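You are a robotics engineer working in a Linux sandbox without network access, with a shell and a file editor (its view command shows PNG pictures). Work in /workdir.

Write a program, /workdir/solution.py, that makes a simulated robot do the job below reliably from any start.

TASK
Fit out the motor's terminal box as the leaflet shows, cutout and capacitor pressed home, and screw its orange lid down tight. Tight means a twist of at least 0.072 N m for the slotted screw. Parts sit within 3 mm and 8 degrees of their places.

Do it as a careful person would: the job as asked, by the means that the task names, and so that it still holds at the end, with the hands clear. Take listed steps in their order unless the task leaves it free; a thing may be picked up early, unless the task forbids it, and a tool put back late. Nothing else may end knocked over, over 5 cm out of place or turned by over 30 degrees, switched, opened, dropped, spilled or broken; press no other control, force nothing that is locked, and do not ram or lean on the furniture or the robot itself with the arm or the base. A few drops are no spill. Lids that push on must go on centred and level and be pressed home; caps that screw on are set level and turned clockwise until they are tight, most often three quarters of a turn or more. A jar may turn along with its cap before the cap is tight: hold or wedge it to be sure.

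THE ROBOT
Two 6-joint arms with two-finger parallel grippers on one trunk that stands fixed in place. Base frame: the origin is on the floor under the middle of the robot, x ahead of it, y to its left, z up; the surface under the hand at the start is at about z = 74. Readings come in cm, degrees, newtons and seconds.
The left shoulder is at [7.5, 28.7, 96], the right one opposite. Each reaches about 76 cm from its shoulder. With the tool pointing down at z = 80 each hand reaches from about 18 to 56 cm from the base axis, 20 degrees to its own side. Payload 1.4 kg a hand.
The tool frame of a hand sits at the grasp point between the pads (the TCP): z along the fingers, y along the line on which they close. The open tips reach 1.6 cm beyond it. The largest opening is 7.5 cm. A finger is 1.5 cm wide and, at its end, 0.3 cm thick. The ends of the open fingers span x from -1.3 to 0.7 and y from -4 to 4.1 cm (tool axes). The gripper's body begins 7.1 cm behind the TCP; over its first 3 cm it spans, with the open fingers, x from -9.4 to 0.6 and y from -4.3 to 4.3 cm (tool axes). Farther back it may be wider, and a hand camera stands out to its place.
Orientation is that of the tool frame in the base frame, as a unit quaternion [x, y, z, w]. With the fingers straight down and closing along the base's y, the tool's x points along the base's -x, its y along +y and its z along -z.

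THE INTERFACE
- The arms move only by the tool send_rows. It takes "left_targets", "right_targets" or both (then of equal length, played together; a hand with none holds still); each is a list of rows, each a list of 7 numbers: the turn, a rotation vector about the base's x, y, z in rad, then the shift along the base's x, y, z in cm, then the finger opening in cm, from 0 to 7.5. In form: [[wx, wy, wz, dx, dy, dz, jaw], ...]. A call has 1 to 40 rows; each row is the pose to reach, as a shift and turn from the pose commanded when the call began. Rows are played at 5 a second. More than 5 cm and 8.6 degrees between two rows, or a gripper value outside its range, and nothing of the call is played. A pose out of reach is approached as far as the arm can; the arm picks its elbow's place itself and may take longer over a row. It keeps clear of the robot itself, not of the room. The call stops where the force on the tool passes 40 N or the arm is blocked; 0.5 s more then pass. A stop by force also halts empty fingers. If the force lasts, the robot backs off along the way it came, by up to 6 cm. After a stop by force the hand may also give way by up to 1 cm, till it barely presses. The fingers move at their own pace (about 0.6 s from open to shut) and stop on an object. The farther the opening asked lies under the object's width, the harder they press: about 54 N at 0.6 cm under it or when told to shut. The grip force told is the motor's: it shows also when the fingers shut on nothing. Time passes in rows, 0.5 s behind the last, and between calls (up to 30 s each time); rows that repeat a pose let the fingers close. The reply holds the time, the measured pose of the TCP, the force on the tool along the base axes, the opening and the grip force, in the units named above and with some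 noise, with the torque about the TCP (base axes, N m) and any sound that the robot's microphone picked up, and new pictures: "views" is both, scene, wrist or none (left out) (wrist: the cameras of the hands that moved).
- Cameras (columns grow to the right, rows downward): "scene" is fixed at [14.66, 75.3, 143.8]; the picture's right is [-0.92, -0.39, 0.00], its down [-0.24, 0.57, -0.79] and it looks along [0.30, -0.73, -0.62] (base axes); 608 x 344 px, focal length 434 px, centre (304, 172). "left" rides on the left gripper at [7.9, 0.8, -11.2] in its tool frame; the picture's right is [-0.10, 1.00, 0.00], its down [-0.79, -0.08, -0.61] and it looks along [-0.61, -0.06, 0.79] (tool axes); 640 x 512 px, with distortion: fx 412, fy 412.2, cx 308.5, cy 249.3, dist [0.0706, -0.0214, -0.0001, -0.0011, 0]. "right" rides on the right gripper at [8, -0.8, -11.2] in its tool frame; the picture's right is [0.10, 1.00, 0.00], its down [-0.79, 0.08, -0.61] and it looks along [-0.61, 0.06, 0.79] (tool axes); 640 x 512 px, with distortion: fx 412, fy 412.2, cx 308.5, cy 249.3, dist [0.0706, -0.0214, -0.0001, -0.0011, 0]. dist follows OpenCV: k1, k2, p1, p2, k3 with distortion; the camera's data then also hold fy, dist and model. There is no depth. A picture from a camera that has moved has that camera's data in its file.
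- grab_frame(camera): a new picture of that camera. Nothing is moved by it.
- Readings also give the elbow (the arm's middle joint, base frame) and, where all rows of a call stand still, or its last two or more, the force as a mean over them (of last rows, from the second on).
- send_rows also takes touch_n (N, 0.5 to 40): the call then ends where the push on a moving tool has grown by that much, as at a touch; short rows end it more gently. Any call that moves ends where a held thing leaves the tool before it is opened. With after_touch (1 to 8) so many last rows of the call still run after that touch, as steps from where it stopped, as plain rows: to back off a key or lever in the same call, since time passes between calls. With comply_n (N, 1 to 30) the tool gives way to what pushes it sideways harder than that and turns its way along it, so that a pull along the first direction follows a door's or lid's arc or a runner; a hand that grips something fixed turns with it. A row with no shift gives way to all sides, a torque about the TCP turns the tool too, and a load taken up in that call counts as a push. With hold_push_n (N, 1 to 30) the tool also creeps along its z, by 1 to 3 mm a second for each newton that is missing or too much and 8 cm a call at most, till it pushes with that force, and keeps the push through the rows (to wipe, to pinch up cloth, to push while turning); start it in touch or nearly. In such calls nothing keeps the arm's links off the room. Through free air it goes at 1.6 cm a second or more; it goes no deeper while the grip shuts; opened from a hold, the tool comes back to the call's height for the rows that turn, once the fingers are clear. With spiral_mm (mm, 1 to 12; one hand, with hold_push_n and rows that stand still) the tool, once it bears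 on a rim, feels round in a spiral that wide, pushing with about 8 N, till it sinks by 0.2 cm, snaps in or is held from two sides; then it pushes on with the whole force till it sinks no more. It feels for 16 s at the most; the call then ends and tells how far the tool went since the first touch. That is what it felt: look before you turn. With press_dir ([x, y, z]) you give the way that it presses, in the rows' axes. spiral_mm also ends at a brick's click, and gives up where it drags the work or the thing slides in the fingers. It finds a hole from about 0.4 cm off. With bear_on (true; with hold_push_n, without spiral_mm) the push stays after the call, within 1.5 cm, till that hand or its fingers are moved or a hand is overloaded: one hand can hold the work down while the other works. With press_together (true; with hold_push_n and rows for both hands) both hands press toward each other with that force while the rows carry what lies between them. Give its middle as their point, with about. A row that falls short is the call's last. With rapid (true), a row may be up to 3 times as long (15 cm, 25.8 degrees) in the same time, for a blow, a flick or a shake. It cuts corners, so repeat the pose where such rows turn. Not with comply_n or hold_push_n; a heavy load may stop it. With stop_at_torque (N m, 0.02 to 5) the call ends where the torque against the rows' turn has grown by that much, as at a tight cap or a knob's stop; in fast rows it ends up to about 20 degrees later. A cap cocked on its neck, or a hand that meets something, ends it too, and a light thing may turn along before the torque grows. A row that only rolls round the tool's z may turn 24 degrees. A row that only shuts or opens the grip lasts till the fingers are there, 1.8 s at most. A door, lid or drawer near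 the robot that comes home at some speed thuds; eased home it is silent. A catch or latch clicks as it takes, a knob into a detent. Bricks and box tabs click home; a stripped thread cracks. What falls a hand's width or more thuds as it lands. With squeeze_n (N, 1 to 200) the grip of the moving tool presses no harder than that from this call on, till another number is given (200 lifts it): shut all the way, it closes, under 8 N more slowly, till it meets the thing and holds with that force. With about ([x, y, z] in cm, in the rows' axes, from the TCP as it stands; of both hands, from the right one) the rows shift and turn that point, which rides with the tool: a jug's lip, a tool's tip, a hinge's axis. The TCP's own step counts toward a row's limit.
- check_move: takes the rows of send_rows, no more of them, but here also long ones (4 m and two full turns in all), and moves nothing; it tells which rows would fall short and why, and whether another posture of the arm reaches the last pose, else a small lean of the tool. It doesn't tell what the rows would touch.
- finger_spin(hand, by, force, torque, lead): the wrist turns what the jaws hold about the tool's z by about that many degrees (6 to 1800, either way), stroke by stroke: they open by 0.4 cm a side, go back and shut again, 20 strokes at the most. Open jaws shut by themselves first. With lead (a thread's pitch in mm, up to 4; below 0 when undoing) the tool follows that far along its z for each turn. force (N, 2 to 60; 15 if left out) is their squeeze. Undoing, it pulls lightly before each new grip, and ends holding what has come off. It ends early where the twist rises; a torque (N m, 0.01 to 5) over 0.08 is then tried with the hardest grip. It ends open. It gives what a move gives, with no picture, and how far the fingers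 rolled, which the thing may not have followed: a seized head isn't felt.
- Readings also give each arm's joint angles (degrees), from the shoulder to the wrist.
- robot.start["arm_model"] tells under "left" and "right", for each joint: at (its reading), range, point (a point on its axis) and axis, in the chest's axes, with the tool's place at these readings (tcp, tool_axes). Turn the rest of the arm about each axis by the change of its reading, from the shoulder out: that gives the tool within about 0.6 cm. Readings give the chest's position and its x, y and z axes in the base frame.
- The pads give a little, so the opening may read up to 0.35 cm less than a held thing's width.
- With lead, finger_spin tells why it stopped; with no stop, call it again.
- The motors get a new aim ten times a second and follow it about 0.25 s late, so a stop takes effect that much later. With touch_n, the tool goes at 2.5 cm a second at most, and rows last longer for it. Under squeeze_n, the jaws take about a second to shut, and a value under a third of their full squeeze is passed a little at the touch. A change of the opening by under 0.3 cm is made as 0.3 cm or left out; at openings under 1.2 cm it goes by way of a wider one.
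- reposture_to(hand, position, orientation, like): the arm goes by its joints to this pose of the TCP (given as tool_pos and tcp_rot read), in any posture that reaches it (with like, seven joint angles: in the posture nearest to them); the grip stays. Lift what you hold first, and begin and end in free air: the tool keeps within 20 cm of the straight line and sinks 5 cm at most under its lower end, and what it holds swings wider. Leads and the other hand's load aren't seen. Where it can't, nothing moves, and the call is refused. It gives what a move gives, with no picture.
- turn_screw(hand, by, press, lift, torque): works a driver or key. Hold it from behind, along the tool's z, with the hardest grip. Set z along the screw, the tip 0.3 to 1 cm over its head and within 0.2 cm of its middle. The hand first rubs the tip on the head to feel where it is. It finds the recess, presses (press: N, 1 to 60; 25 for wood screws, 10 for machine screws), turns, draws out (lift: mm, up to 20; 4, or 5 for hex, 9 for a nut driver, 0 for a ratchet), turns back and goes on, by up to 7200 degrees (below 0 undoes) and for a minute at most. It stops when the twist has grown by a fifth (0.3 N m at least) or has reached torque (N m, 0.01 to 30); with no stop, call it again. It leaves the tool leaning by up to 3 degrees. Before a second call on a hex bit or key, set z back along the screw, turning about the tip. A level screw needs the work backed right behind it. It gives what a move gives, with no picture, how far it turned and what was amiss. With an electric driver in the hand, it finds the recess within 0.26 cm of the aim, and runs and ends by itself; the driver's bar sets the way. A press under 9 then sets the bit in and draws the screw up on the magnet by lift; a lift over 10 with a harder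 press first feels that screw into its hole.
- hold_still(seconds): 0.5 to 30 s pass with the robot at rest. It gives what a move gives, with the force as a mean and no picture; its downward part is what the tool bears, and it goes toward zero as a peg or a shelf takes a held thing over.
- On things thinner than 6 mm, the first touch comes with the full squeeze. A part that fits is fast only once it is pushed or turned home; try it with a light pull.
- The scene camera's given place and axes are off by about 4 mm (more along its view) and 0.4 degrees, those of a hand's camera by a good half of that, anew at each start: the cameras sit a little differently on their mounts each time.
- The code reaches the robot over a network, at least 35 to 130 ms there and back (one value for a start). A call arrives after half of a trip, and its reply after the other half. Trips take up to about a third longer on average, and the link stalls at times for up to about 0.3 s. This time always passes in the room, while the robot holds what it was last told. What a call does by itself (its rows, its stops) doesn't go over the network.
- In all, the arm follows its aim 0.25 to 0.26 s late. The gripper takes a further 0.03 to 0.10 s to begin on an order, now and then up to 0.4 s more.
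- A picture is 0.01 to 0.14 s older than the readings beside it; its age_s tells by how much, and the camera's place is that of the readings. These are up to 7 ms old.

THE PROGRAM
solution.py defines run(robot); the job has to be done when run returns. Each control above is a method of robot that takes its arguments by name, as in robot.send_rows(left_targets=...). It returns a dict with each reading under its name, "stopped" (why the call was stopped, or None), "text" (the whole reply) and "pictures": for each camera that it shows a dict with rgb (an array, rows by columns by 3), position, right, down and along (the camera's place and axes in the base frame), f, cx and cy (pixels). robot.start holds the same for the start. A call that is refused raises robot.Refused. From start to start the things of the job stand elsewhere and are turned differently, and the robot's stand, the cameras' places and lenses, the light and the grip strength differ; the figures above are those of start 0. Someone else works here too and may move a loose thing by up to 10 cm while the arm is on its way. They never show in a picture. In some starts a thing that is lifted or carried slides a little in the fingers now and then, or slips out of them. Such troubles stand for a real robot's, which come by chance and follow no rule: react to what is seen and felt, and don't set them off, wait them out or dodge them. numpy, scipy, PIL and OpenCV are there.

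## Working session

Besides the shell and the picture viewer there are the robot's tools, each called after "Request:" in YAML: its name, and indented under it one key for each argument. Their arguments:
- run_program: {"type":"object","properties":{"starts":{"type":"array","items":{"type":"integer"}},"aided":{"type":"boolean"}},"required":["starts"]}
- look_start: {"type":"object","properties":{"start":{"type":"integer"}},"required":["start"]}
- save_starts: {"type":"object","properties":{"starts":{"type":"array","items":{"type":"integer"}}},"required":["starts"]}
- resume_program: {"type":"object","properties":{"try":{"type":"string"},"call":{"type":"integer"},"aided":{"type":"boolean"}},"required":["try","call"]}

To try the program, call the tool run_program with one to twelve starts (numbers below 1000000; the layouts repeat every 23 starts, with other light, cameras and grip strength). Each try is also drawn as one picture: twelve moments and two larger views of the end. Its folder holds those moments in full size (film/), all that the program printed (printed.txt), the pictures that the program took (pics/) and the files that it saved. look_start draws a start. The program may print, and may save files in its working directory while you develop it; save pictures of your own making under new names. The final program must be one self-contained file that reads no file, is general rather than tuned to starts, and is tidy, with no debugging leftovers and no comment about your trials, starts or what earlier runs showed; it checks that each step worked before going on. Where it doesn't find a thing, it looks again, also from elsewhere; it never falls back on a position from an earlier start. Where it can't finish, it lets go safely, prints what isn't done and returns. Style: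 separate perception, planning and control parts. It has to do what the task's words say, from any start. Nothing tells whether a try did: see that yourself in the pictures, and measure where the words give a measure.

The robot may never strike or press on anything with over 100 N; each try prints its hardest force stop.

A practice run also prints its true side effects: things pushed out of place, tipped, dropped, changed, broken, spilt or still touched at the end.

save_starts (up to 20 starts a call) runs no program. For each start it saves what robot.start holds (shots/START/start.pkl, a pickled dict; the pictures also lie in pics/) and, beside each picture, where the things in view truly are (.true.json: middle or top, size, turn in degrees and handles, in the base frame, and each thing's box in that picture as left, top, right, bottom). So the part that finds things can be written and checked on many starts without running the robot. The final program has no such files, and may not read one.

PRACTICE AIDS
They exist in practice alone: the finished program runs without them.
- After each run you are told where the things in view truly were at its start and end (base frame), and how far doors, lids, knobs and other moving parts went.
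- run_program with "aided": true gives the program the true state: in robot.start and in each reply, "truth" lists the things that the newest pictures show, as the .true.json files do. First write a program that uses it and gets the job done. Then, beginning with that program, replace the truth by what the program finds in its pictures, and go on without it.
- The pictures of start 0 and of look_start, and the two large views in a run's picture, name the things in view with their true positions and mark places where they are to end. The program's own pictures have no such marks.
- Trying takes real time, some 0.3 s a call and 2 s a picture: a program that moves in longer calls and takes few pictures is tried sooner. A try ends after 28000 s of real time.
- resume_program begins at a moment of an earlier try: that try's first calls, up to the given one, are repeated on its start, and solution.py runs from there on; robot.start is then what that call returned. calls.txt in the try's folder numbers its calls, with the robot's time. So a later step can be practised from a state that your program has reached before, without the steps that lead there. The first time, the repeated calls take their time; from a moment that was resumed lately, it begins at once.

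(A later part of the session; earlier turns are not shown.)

Request:
run_program:
  starts: [161,162,163,164,165,166,167,168,169,170,171,172]
  aided: true

```text
start 161: the program ran to its end; ended at 1460 s after 750 calls; force stops 0; side effects: none; picture: runs/085_start161/film.png
truly, at the start (base frame, cm): terminal block middle [41.1, 12.1, 74.7], turned 88.0 degrees; cable grommet middle [29.9, 19.4, 74.9], turned -162.0 degrees; hooded box lid middle [60.3, -17.2, 75.7], turned 174.0 degrees; thermal cutout middle [40.2, 34.3, 74.8], turned -170.0 degrees; run capacitor middle [31.5, 6.4, 75.5], turned 4.0 degrees; slotted screw middle [30.9, 28.5, 74.4], turned 167.0 degrees; slotted screw middle [38.1, -1.2, 74.4], turned -68.0 degrees; slotted screw middle [32.9, -10.1, 74.3], turned 148.0 degrees; slotted screw middle [37.0, -14.5, 74.3], turned 166.0 degrees; open pump motor middle [50.5, 9.1, 81.3], turned -90.0 degrees; blue wound pole middle [40.1, -35.0, 76.8], turned 0.0 degrees; blue wound pole middle [47.1, -35.0, 76.8], turned 0.0 degrees; yellow wound pole middle [40.1, -42.0, 76.8], turned 0.0 degrees; cross screwdriver middle [57.7, -35.5, 84.8], turned -107.0 degrees; flat screwdriver middle [60.0, 33.2, 85.3], turned -86.0 degrees
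truly, at the end (base frame, cm): cable grommet middle [50.5, 3.8, 87.6], turned -90.0 degrees; hooded box lid middle [50.5, 10.0, 89.9], turned 90.0 degrees; slotted screw middle [54.8, 4.5, 88.9], turned 60.0 degrees; red wound pole middle [40.1, -49.0, 76.8], turned 0.0 degrees; yellow wound pole middle [40.1, -42.0, 76.8], turned 0.0 degrees; blue wound pole middle [40.1, -35.0, 76.8], turned 0.0 degrees; red wound pole middle [47.1, -49.0, 76.8], turned 0.0 degrees; yellow wound pole middle [47.1, -42.0, 76.8], turned 0.0 degrees; blue wound pole middle [47.1, -35.0, 76.8], turned 0.0 degrees
0:144 1:279 2:392 3:451 4:500 5:635 6:750 7:806 8:902 9:1046 10:1166 11:1246 12:1366 13:1451 cpu 186
0 []

start 162: the program ran to its end; ended at 1475 s after 774 calls; force stops 0; side effects: none; picture: runs/085_start162/film.png
truly, at the start (base frame, cm): terminal block middle [44.2, 11.0, 74.7], turned 164.0 degrees; cable grommet middle [33.9, 17.0, 74.9], turned -128.0 degrees; hooded box lid middle [55.5, -29.0, 75.7], turned -15.0 degrees; thermal cutout middle [41.8, 15.8, 74.9], turned 120.0 degrees; run capacitor middle [54.6, 12.2, 75.5], turned 17.0 degrees; slotted screw middle [40.0, -4.2, 74.3], turned 103.0 degrees; slotted screw middle [34.6, 3.1, 74.3], turned 158.0 degrees; slotted screw middle [30.1, -29.0, 74.4], turned 37.0 degrees; slotted screw middle [30.6, -12.5, 74.3], turned -106.0 degrees; open pump motor middle [50.5, -5.9, 81.3], turned -90.0 degrees; flat screwdriver middle [60.0, 18.2, 85.3], turned -86.0 degrees
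truly, at the end (base frame, cm): hooded box lid middle [50.4, -5.0, 89.9], turned 90.0 degrees; slotted screw middle [46.2, -10.5, 88.8], turned -166.0 degrees; slotted screw middle [54.8, 0.5, 88.9], turned 40.0 degrees; slotted screw middle [46.2, 0.5, 88.8], turned -41.0 degrees; blue wound pole middle [40.1, -50.0, 76.8], turned 0.0 degrees; yellow wound pole middle [40.1, -57.0, 76.8], turned 0.0 degrees; red wound pole middle [40.1, -64.0, 76.8], turned 0.0 degrees; blue wound pole middle [47.1, -50.0, 76.8], turned 0.0 degrees; yellow wound pole middle [47.1, -57.0, 76.8], turned 0.0 degrees; cross screwdriver middle [57.7, -50.5, 84.8], turned -107.0 degrees; red wound pole middle [47.1, -64.0, 76.8], turned 0.0 degrees
0:146 1:272 2:351 3:517 4:626 5:714 6:775 7:843 8:917 9:1090 10:1204 11:1277 12:1391 13:1465 cpu 180
4 ["140:a pose was out of the right arm's reach", '228:the capacitor is no longer where it was', "388:a pose was out of the right arm's reach", '568:the fingertips meet the lid before the screw']

start 163: the program ran to its end; ended at 1587 s after 785 calls; force stops 0; side effects: none; picture: runs/085_start163/film.png
truly, at the start (base frame, cm): terminal block middle [21.0, 62.3, 74.7], turned 24.0 degrees; cable grommet middle [11.7, 60.5, 74.9], turned 143.0 degrees; hooded box lid middle [52.4, 33.7, 75.7], turned 117.0 degrees; thermal cutout middle [-6.1, 60.1, 74.9], turned 122.0 degrees; run capacitor middle [5.4, 62.4, 75.5], turned -120.0 degrees; slotted screw middle [27.1, 24.7, 74.4], turned -153.0 degrees; open pump motor middle [29.3, 49.2, 81.3], turned -45.0 degrees; flat screwdriver middle [18.9, 72.9, 85.3], turned -41.0 degrees; red wound pole middle [63.0, 0.8, 76.8], turned 45.0 degrees; yellow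 wound pole middle [58.1, 5.8, 76.8], turned 45.0 degrees; leaflet middle [51.3, 69.9, 87.3], turned -34.0 degrees; blue wound pole middle [53.1, 10.7, 76.8], turned 45.0 degrees
truly, at the end (base frame, cm): cable grommet middle [33.1, 45.5, 87.6], turned 135.0 degrees; hooded box lid middle [28.7, 49.9, 89.9], turned 135.0 degrees; slotted screw middle [35.6, 49.0, 88.9], turned 114.0 degrees; slotted screw middle [29.5, 43.0, 88.9], turned 137.0 degrees; open pump motor middle [29.3, 49.3, 81.3], turned -45.0 degrees; flat screwdriver middle [18.9, 72.9, 85.3], turned -41.0 degrees
0:164 1:303 2:377 3:446 4:506 5:616 6:765 7:876 8:1000 9:1142 10:1250 11:1359 12:1472 13:1580 cpu 210
2 ['409:stopped in row 4 (left hand): the held thing', '580:the fingers did not close on the screw as th']

start 164: the program ran to its end; ended at 1512 s after 740 calls; force stops 0; side effects: none; picture: runs/085_start164/film.png
truly, at the start (base frame, cm): terminal block middle [40.5, 16.2, 74.7], turned -112.0 degrees; cable grommet middle [49.7, 41.5, 74.9], turned -68.0 degrees; hooded box lid middle [52.1, -11.5, 75.7], turned 173.0 degrees; thermal cutout middle [30.6, 29.9, 74.9], turned -138.0 degrees; run capacitor middle [65.7, 15.1, 75.5], turned -35.0 degrees; slotted screw middle [35.8, 28.9, 74.3], turned 150.0 degrees; slotted screw middle [29.6, 8.4, 74.3], turned -176.0 degrees; slotted screw middle [39.5, 30.7, 74.4], turned -102.0 degrees; slotted screw middle [39.5, 22.1, 74.3], turned 130.0 degrees; yellow wound pole middle [40.1, -32.0, 76.8], turned 0.0 degrees; blue wound pole middle [40.1, -25.0, 76.8], turned 0.0 degrees; yellow wound pole middle [47.1, -32.0, 76.8], turned 0.0 degrees; blue wound pole middle [47.1, -25.0, 76.8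], turned 0.0 degrees; red wound pole middle [40.1, -39.0, 76.8], turned 0.0 degrees; red wound pole middle [47.1, -39.0, 76.8], turned 0.0 degrees; cross screwdriver middle [57.7, -25.5, 84.8], turned -107.0 degrees
truly, at the end (base frame, cm): cable grommet middle [50.4, 13.8, 87.6], turned -90.0 degrees; hooded box lid middle [50.5, 20.0, 89.9], turned 90.0 degrees; slotted screw middle [54.8, 14.5, 88.9], turned -53.0 degrees; red wound pole middle [47.1, -39.0, 76.8], turned 0.0 degrees; slot wedge middle [39.5, -70.0, 77.1], turned 0.0 degrees; slot wedge middle [44.5, -70.0, 77.1], turned 0.0 degrees; blue wound pole middle [47.1, -25.0, 76.8], turned 0.0 degrees; flat screwdriver middle [60.0, 43.2, 85.3], turned -86.0 degrees
0:142 1:254 2:322 3:500 4:550 5:675 6:738 7:891 8:960 9:1089 10:1201 11:1289 12:1410 13:1501 cpu 188
1 ['439:the fingers did not close on the screw as th']

start 165: the program ran to its end; ended at 648 s after 285 calls; force stops 0; side effects: none; picture: runs/085_start165/film.png
truly, at the start (base frame, cm): terminal block middle [35.9, 6.2, 74.7], turned 180.0 degrees; cable grommet middle [33.9, -13.7, 74.9], turned -34.0 degrees; hooded box lid middle [53.6, -30.8, 75.7], turned -82.0 degrees; thermal cutout middle [61.4, 31.4, 74.9], turned 158.0 degrees; run capacitor middle [31.1, 30.4, 75.5], turned -16.0 degrees; slotted screw middle [33.1, -4.5, 74.3], turned -113.0 degrees; slotted screw middle [38.9, -8.4, 74.3], turned -95.0 degrees; slotted screw middle [33.6, -25.1, 74.4], turned 21.0 degrees; slotted screw middle [39.9, -4.0, 74.4], turned 22.0 degrees; open pump motor middle [50.5, -0.9, 81.3], turned -90.0 degrees; flat screwdriver middle [60.0, 23.2, 85.3], turned -86.0 degrees
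truly, at the end (base frame, cm): terminal block middle [46.4, 2.2, 87.1], turned 89.0 degrees; cable grommet middle [33.9, -13.7, 74.9], turned -34.0 degrees; hooded box lid middle [53.6, -30.8, 75.7], turned -82.0 degrees; run capacitor middle [31.1, 30.4, 75.5], turned -16.0 degrees; blue wound pole middle [40.1, -45.0, 76.8], turned 0.0 degrees; yellow wound pole middle [40.1, -52.0, 76.8], turned 0.0 degrees; red wound pole middle [40.1, -59.0, 76.8], turned 0.0 degrees; blue wound pole middle [47.1, -45.0, 76.8], turned 0.0 degrees; yellow wound pole middle [47.1, -52.0, 76.8], turned 0.0 degrees; red wound pole middle [47.1, -59.0, 76.8], turned 0.0 degrees; cross screwdriver middle [57.7, -45.5, 84.8], turned -107.0 degrees
0:131 FAIL fit the terminal block: no terminal block was found cpu 138
2 ['142:the terminal block is not in its place', '282:no terminal block was found']

start 166: the program ran to its end; ended at 1411 s after 727 calls; force stops 0; side effects: none; picture: runs/085_start166/film.png
truly, at the start (base frame, cm): terminal block middle [35.5, -17.3, 74.7], turned -159.0 degrees; cable grommet middle [49.0, -6.3, 74.9], turned -123.0 degrees; hooded box lid middle [45.7, -57.1, 75.7], turned 133.0 degrees; thermal cutout middle [56.8, -13.1, 74.9], turned -96.0 degrees; run capacitor middle [65.8, -21.7, 75.5], turned -45.0 degrees; slotted screw middle [26.5, -22.7, 74.3], turned -160.0 degrees; slotted screw middle [52.9, -7.5, 74.4], turned -166.0 degrees; slotted screw middle [39.8, -22.7, 74.4], turned 125.0 degrees; slotted screw middle [39.1, -12.9, 74.4], turned -115.0 degrees; open pump motor middle [49.2, -29.3, 81.3], turned -135.0 degrees; blue wound pole middle [10.7, -53.1, 76.8], turned -45.0 degrees; cross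 screwdriver middle [22.7, -65.9, 84.8], turned -152.0 degrees; blue wound pole middle [15.7, -58.1, 76.8], turned -45.0 degrees; yellow wound pole middle [5.8, -58.1, 76.8], turned -45.0 degrees
truly, at the end (base frame, cm): terminal block middle [49.3, -24.9, 87.1], turned -135.0 degrees; hooded box lid middle [49.8, -28.6, 89.9], turned -135.0 degrees; slotted screw middle [49.0, -35.5, 88.9], turned 168.0 degrees; slotted screw middle [50.7, -21.7, 88.9], turned 94.0 degrees; slotted screw middle [42.9, -29.5, 88.8], turned 75.0 degrees; cross screwdriver middle [22.7, -65.9, 84.8], turned -152.0 degrees; blue wound pole middle [10.7, -53.1, 76.8], turned -45.0 degrees; blue wound pole middle [15.7, -58.1, 76.8], turned -45.0 degrees; yellow wound pole middle [5.8, -58.1, 76.8], turned -45.0 degrees; yellow wound pole middle [10.7, -63.0, 76.8], turned -45.0 degrees; red wound pole middle [0.8, -63.0, 76.8], turned -45.0 degrees; red wound pole middle [5.8, -68.0, 76.8], turned -45.0 degrees; insulating disc middle [15.9, -72.5, 74.9], turned -135.0 degrees
0:150 1:240 2:316 3:453 4:516 5:593 6:702 7:802 8:919 9:1025 10:1152 11:1223 12:1305 13:1405 cpu 177
0 []

start 167: the program ran to its end; ended at 2701 s after 1161 calls; force stops 0; side effects: none; picture: runs/085_start167/film.png
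truly, at the start (base frame, cm): terminal block middle [38.4, -10.6, 74.7], turned -107.0 degrees; cable grommet middle [33.3, 11.4, 74.9], turned -93.0 degrees; hooded box lid middle [54.1, -24.9, 75.7], turned -178.0 degrees; thermal cutout middle [55.4, 27.9, 74.9], turned -138.0 degrees; run capacitor middle [44.4, 15.1, 75.5], turned -148.0 degrees; slotted screw middle [36.4, -24.4, 74.4], turned -72.0 degrees; slotted screw middle [39.7, 1.9, 74.3], turned 167.0 degrees; slotted screw middle [49.9, -37.8, 74.4], turned 154.0 degrees; open pump motor middle [50.5, -5.9, 81.3], turned -90.0 degrees; flat screwdriver middle [60.0, 18.2, 85.3], turned -86.0 degrees; blue wound pole middle [40.1, -50.0, 76.8], turned 0.0 degrees
truly, at the end (base frame, cm): cable grommet middle [50.4, -11.3, 87.6], turned -90.0 degrees; hooded box lid middle [50.5, -5.0, 89.9], turned -91.0 degrees; slotted screw middle [46.3, 0.5, 88.8], turned 48.0 degrees; slotted screw middle [46.1, -10.5, 88.8], turned -77.0 degrees; slotted screw middle [54.9, 0.4, 88.9], turned -98.0 degrees; slotted screw middle [54.7, -10.6, 88.9], turned 65.0 degrees; open pump motor middle [50.5, -5.9, 81.3], turned -91.0 degrees; flat screwdriver middle [60.0, 18.2, 85.3], turned -86.0 degrees; leaflet middle [82.0, 5.5, 87.3], turned -102.0 degrees; cross screwdriver middle [57.7, -50.5, 84.8], turned -107.0 degrees; blue wound pole middle [47.1, -50.0, 76.8], turned 0.0 degrees
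Traceback (most recent call last):
  File "/workdir/src/50_control.py", line 91, in send
    self.play(rows[first : first + 20], [self.jaw] * len(rows[first : first + 20]), **options)
    ~~~~~~~~~^^^^^^^^^^^^^^^^^^^^^^^^^^^^^^^^^^^^^^^^^^^^^^^^^^^^^^^^^^^^^^^^^^^^^^^^^^^^^^^^^
  File "/workdir/src/50_control.py", line 59, in play
    self.take(self.robot.send_rows(**{self.name + "_targets": rows.tolist()}, **options))
              ~~~~~~~~~~~~~~~~~~~~^^^^^^^^^^^^^^^^^^^^^^^^^^^^^^^^^^^^^^^^^^^^^^^^^^^^^^
  File "/workdir/dev/harness.py", line 11, in call
    if s.t>Spy.cap: raise TimeoutError(f'cap at {s.t}')
                    ^^^^^^^^^^^^^^^^^^^^^^^^^^^^^^^^^^^
TimeoutError: cap at 2700.6

0:136 1:230 2:307 3:388 4:437 5:500 6:583 7:703 8:858 FAIL set screw 4: the fingers do not get around the screw 10:1819 11:2499 12:2630 cpu 559
18 ['412:the fingers did not close on the screw as th', '475:the fingers did not close on the screw as th', '500:the fingers do not get around the screw', '526:the fingers do not get around the screw', '552:the fingers do not get around the screw', '578:the fingers do not get around the screw', '604:the fingers do not get around the screw', '630:the fingers do not get around the screw']

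start 168: the program ran to its end; ended at 2700 s after 1320 calls; force stops 0; side effects: none; picture: runs/085_start168/film.png
truly, at the start (base frame, cm): terminal block middle [30.6, 14.9, 74.7], turned 70.0 degrees; cable grommet middle [50.1, 32.8, 74.9], turned 165.0 degrees; hooded box lid middle [62.8, -10.1, 75.7], turned 179.0 degrees; thermal cutout middle [31.6, 22.6, 74.9], turned 141.0 degrees; run capacitor middle [37.4, 18.3, 75.5], turned 121.0 degrees; slotted screw middle [38.4, 11.5, 74.4], turned 169.0 degrees; slotted screw middle [49.9, -14.9, 74.4], turned 124.0 degrees; slotted screw middle [30.3, 2.0, 74.4], turned 146.0 degrees; slotted screw middle [33.5, 7.5, 74.3], turned 54.0 degrees; open pump motor middle [50.5, 19.1, 81.3], turned -90.0 degrees; blue wound pole middle [40.1, -25.0, 76.8], turned 0.0 degrees; blue wound pole middle [47.1, -25.0, 76.8], turned 0.0 degrees; yellow wound pole middle [40.1, -32.0, 76.8], turned 0.0 degrees; yellow wound pole middle [47.1, -32.0, 76.8], turned 0.0 degrees; flat screwdriver middle [60.0, 43.2, 85.3], turned -86.0 degrees; red wound pole middle [40.1, -39.0, 76.8], turned 0.0 degrees
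truly, at the end (base frame, cm): hooded box lid middle [50.6, 20.0, 89.9], turned -90.0 degrees; slotted screw middle [46.2, 14.5, 88.9], turned 37.0 degrees; slotted screw middle [66.6, 3.0, 74.3], turned -166.0 degrees; leaflet middle [80.6, 19.7, 87.3], turned -83.0 degrees; open pump motor middle [50.5, 19.1, 81.3], turned -90.0 degrees; cross screwdriver middle [57.7, -25.5, 84.8], turned -107.0 degrees; blue wound pole middle [47.1, -25.0, 76.8], turned 0.0 degrees; blue wound pole middle [40.1, -25.0, 76.8], turned 0.0 degrees; insulating disc middle [57.5, -35.0, 74.9], turned -90.0 degrees; yellow wound pole middle [47.1, -32.0, 76.8], turned 0.0 degrees; yellow wound pole middle [40.1, -32.0, 76.8], turned 0.0 degrees; flat screwdriver middle [60.0, 43.2, 85.3], turned -86.0 degrees; red wound pole middle [47.1, -39.0, 76.8], turned 0.0 degrees
Traceback (most recent call last):
  File "/workdir/src/50_control.py", line 91, in send
    self.play(rows[first : first + 20], [self.jaw] * len(rows[first : first + 20]), **options)
    ~~~~~~~~~^^^^^^^^^^^^^^^^^^^^^^^^^^^^^^^^^^^^^^^^^^^^^^^^^^^^^^^^^^^^^^^^^^^^^^^^^^^^^^^^^
  File "/workdir/src/50_control.py", line 59, in play
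    self.take(self.robot.send_rows(**{self.name + "_targets": rows.tolist()}, **options))
              ~~~~~~~~~~~~~~~~~~~~^^^^^^^^^^^^^^^^^^^^^^^^^^^^^^^^^^^^^^^^^^^^^^^^^^^^^^
  File "/workdir/dev/harness.py", line 11, in call
    if s.t>Spy.cap: raise TimeoutError(f'cap at {s.t}')
                    ^^^^^^^^^^^^^^^^^^^^^^^^^^^^^^^^^^^
TimeoutError: cap at 2700.1

0:147 1:226 2:296 3:422 4:528 5:687 6:1207 7:1474 8:1628 FAIL set screw 4: the fingers did not close on the screw as they should 10:2437 cpu 491
20 ['397:the fingers did not close on the screw as th', '441:the fingers did not close on the screw as th', '469:the fingers do not get around the screw', '497:the fingers do not get around the screw', '517:the fingers did not close on the screw as th', '540:the fingers did not close on the screw as th', '789:the fingers did not close on the screw as th', '859:the fingers do not get around the screw']

start 169: the program ran to its end; ended at 2701 s after 1302 calls; force stops 0; side effects: st pole tipped; st pole tipped; st pole was pushed out of place; st pole was pushed out of place; st pole is still touched; picture: runs/085_start169/film.png
truly, at the start (base frame, cm): terminal block middle [31.6, -6.8, 74.7], turned -145.0 degrees; cable grommet middle [60.0, 1.8, 74.9], turned 178.0 degrees; hooded box lid middle [61.6, -16.5, 75.7], turned -84.0 degrees; thermal cutout middle [50.6, -12.0, 74.9], turned -173.0 degrees; run capacitor middle [40.2, 28.7, 75.5], turned 174.0 degrees; slotted screw middle [35.5, -17.5, 74.3], turned 179.0 degrees; slotted screw middle [34.4, 7.3, 74.3], turned 72.0 degrees; slotted screw middle [36.1, -11.1, 74.4], turned 18.0 degrees; slotted screw middle [50.4, -19.6, 74.3], turned -171.0 degrees; yellow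 wound pole middle [40.1, -47.0, 76.8], turned 0.0 degrees; blue wound pole middle [40.1, -40.0, 76.8], turned 0.0 degrees; red wound pole middle [40.1, -54.0, 76.8], turned 0.0 degrees; yellow wound pole middle [47.1, -47.0, 76.8], turned 0.0 degrees; open pump motor middle [50.5, 4.1, 81.3], turned -90.0 degrees; blue wound pole middle [47.1, -40.0, 76.8], turned 0.0 degrees; red wound pole middle [47.1, -54.0, 76.8], turned 0.0 degrees
truly, at the end (base frame, cm): cable grommet middle [50.5, -1.2, 87.6], turned 89.0 degrees; hooded box lid middle [50.5, 5.0, 89.9], turned -90.0 degrees; yellow wound pole middle [46.2, -44.2, 75.6], turned 3.0 degrees; blue wound pole middle [47.2, -39.5, 76.8], turned 3.0 degrees; red wound pole middle [47.1, -54.0, 76.8], turned 0.0 degrees; blue wound pole middle [40.1, -40.0, 76.8], turned 0.0 degrees; insulating disc middle [57.5, -50.0, 74.9], turned -90.0 degrees; cross screwdriver middle [57.7, -40.5, 84.8], turned -107.0 degrees; leaflet middle [80.3, -69.0, 87.3], turned -90.0 degrees
Traceback (most recent call last):
  File "/workdir/dev/tracer.py", line 13, in g
    r=f(*a,**k); fn(r,*a,**k); return r
  File "/workdir/src/50_control.py", line 173, in look
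    view = View(self.robot.grab_frame(camera=self.name)["pictures"][self.name])
                ~~~~~~~~~~~~~~~~~~~~~^^^^^^^^^^^^^^^^^^
  File "/workdir/dev/harness.py", line 11, in call
    if s.t>Spy.cap: raise TimeoutError(f'cap at {s.t}')
                    ^^^^^^^^^^^^^^^^^^^^^^^^^^^^^^^^^^^
TimeoutError: cap at 2700.9

0:149 1:229 2:311 3:413 4:760 5:903 6:1013 7:1549 FAIL set screw 3: no screw was found FAIL set screw 4: no screw was found 10:2380 cpu 551
11 ['363:the lid is not in the fingers as it should b', '495:the fingers did not close on the screw as th', '551:the fingers did not close on the screw as th', '629:the fingertips meet the lid before the screw', '657:the fingers did not close on the screw as th', '703:the fingertips meet the lid before the screw', '923:no screw was found', '1097:no screw was found']

start 170: the program ran to its end; ended at 1295 s after 665 calls; force stops 0; side effects: none; picture: runs/085_start170/film.png
truly, at the start (base frame, cm): terminal block middle [29.8, -8.3, 74.7], turned 159.0 degrees; cable grommet middle [34.7, -10.7, 74.9], turned -33.0 degrees; hooded box lid middle [55.9, -32.5, 75.7], turned -32.0 degrees; thermal cutout middle [40.1, 3.3, 74.9], turned 180.0 degrees; run capacitor middle [34.5, 20.0, 75.5], turned 48.0 degrees; slotted screw middle [35.6, -4.7, 74.3], turned 110.0 degrees; slotted screw middle [40.5, 8.2, 74.4], turned -101.0 degrees; slotted screw middle [63.8, -13.8, 74.4], turned 144.0 degrees; slotted screw middle [35.3, -28.5, 74.3], turned 126.0 degrees; open pump motor middle [50.5, -5.9, 81.3], turned -90.0 degrees; flat screwdriver middle [60.0, 18.2, 85.3], turned -86.0 degrees; blue wound pole middle [40.1, -50.0, 76.8], turned 0.0 degrees
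truly, at the end (base frame, cm): cable grommet middle [50.6, -11.4, 87.6], turned -89.0 degrees; hooded box lid middle [50.5, -5.0, 89.9], turned 90.0 degrees; slotted screw middle [54.9, -10.5, 88.9], turned 111.0 degrees; slotted screw middle [46.2, 0.4, 88.8], turned -35.0 degrees; slotted screw middle [54.8, 0.5, 88.9], turned 6.0 degrees; slotted screw middle [46.3, -10.6, 88.8], turned -76.0 degrees; blue wound pole middle [40.1, -50.0, 76.8], turned 0.0 degrees; yellow wound pole middle [40.1, -57.0, 76.8], turned 0.0 degrees; red wound pole middle [40.1, -64.0, 76.8], turned 0.0 degrees; blue wound pole middle [47.1, -50.0, 76.8], turned 0.0 degrees; yellow wound pole middle [47.1, -57.0, 76.8], turned 0.0 degrees; cross screwdriver middle [57.7, -50.5, 84.8], turned -107.0 degrees; red wound pole middle [47.1, -64.0, 76.8], turned 0.0 degrees
0:142 1:235 2:299 3:404 4:448 5:542 6:605 7:682 8:776 9:880 10:1002 11:1077 12:1202 13:1284 cpu 147
1 ['402:the fingers did not close on the screw as th']

start 171: the program ran to its end; ended at 1395 s after 686 calls; force stops 0; side effects: none; picture: runs/085_start171/film.png
truly, at the start (base frame, cm): terminal block middle [34.1, -2.1, 74.7], turned -159.0 degrees; cable grommet middle [40.0, 9.3, 74.9], turned 54.0 degrees; hooded box lid middle [58.9, -30.8, 75.7], turned 9.0 degrees; thermal cutout middle [46.6, 20.7, 74.9], turned 147.0 degrees; run capacitor middle [34.6, 5.8, 75.5], turned -91.0 degrees; slotted screw middle [45.9, -37.1, 74.3], turned -163.0 degrees; slotted screw middle [39.6, -9.6, 74.3], turned -177.0 degrees; slotted screw middle [33.8, -11.7, 74.3], turned -97.0 degrees; flat screwdriver middle [60.0, 23.2, 85.3], turned -86.0 degrees; blue wound pole middle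 [40.1, -45.0, 76.8], turned 0.0 degrees; blue wound pole middle [47.1, -45.0, 76.8], turned 0.0 degrees; cross screwdriver middle [57.7, -45.5, 84.8], turned -107.0 degrees; open pump motor middle [50.5, -0.9, 81.3], turned -90.0 degrees; yellow wound pole middle [40.1, -52.0, 76.8], turned 0.0 degrees; yellow wound pole middle [47.1, -52.0, 76.8], turned 0.0 degrees
truly, at the end (base frame, cm): cable grommet middle [50.5, -6.2, 87.6], turned 90.0 degrees; hooded box lid middle [50.5, 0.0, 89.9], turned 90.0 degrees; slotted screw middle [46.2, -5.5, 88.8], turned -157.0 degrees; slotted screw middle [54.8, -5.5, 88.9], turned 68.0 degrees; slotted screw middle [46.2, 5.5, 88.8], turned -98.0 degrees; blue wound pole middle [40.1, -45.0, 76.8], turned 0.0 degrees; yellow wound pole middle [40.1, -52.0, 76.8], turned 0.0 degrees; red wound pole middle [40.1, -59.0, 76.8], turned 0.0 degrees; blue wound pole middle [47.1, -45.0, 76.8], turned 0.0 degrees; yellow wound pole middle [47.1, -52.0, 76.8], turned 0.0 degrees; red wound pole middle [47.1, -59.0, 76.8], turned 0.0 degrees; cross screwdriver middle [57.7, -45.5, 84.8], turned -107.0 degrees
0:132 1:208 2:328 3:402 4:481 5:552 6:621 7:735 8:841 9:980 10:1109 11:1180 12:1301 13:1384 cpu 177
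0 []

start 172: the program ran to its end; ended at 2228 s after 913 calls; force stops 0; side effects: none; picture: runs/085_start172/film.png
truly, at the start (base frame, cm): terminal block middle [29.9, -23.6, 74.7], turned -5.0 degrees; cable grommet middle [17.5, -27.0, 74.9], turned -173.0 degrees; hooded box lid middle [32.4, -48.5, 75.7], turned 57.0 degrees; thermal cutout middle [53.6, 0.1, 74.9], turned -57.0 degrees; run capacitor middle [54.2, -8.4, 75.5], turned 170.0 degrees; slotted screw middle [48.3, -41.5, 74.4], turned -111.0 degrees; slotted screw middle [34.7, -10.8, 74.3], turned 75.0 degrees; open pump motor middle [42.1, -29.3, 81.3], turned -135.0 degrees; cross screwdriver middle [15.7, -65.9, 84.8], turned -152.0 degrees; blue wound pole middle [8.6, -58.1, 76.8], turned -45.0 degrees; leaflet middle [57.2, -54.4, 87.3], turned -127.0 degrees; yellow wound pole middle [-1.3, -58.1, 76.8], turned -45.0 degrees; yellow wound pole middle [3.6, -63.0, 76.8], turned -45.0 degrees
truly, at the end (base frame, cm): cable grommet middle [38.4, -33.0, 87.6], turned 45.0 degrees; hooded box lid middle [42.8, -28.7, 89.9], turned 45.0 degrees; slotted screw middle [13.4, -37.3, 74.3], turned -77.0 degrees; slotted screw middle [35.9, -29.5, 88.8], turned -68.0 degrees; cross screwdriver middle [15.7, -65.9, 84.8], turned -152.0 degrees; blue wound pole middle [8.6, -58.1, 76.8], turned -45.0 degrees; yellow wound pole middle [3.6, -63.0, 76.8], turned -45.0 degrees; yellow wound pole middle [-1.3, -58.1, 76.8], turned -45.0 degrees; open pump motor middle [42.1, -29.3, 81.3], turned -135.0 degrees; red wound pole middle [-1.3, -68.0, 76.8], turned -45.0 degrees; insulating disc middle [8.8, -72.5, 74.9], turned -135.0 degrees; red wound pole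 middle [-6.3, -63.0, 76.8], turned -45.0 degrees; leaflet middle [57.2, -54.4, 87.3], turned -127.0 degrees
0:145 1:239 2:472 3:534 4:633 5:697 6:870 7:1063 8:1180 FAIL set screw 4: the screw lies where it cannot be gripped 10:1858 FAIL tighten the screw in hole 4: the screw lies where it cannot be gripped 12:2125 13:2223 cpu 613
4 ["667:a pose was out of the right arm's reach", "668:a pose was out of the right arm's reach", '755:the screw lies where it cannot be gripped', '819:the screw lies where it cannot be gripped']
```

```bash
cd /workdir; ls; ls runs | tail -30; wc -l src/*.py
```

```text
dev
pics
runs
shots
solution.py
src
start0
tmp
tools
077_start139
077_start140
077_start141
077_start143
077_start144
077_start146
077_start149
077_start152
077_start156
077_start157
077_start160
078_start152
079_start152
080_start152
081_start152
082_start152
083_start152
084_start149
085_start161
085_start162
085_start163
085_start164
085_start165
085_start166
085_start167
085_start168
085_start169
085_start170
085_start171
085_start172
   192 src/10_geometry.py
   198 src/20_shapes.py
   110 src/25_parts.py
   228 src/30_vision.py
   122 src/35_finding.py
   444 src/37_bench.py
   708 src/40_planning.py
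   184 src/50_control.py
   273 src/60_job.py
   551 src/70_fitting.py
   220 src/80_steps.py
  3230 total
```

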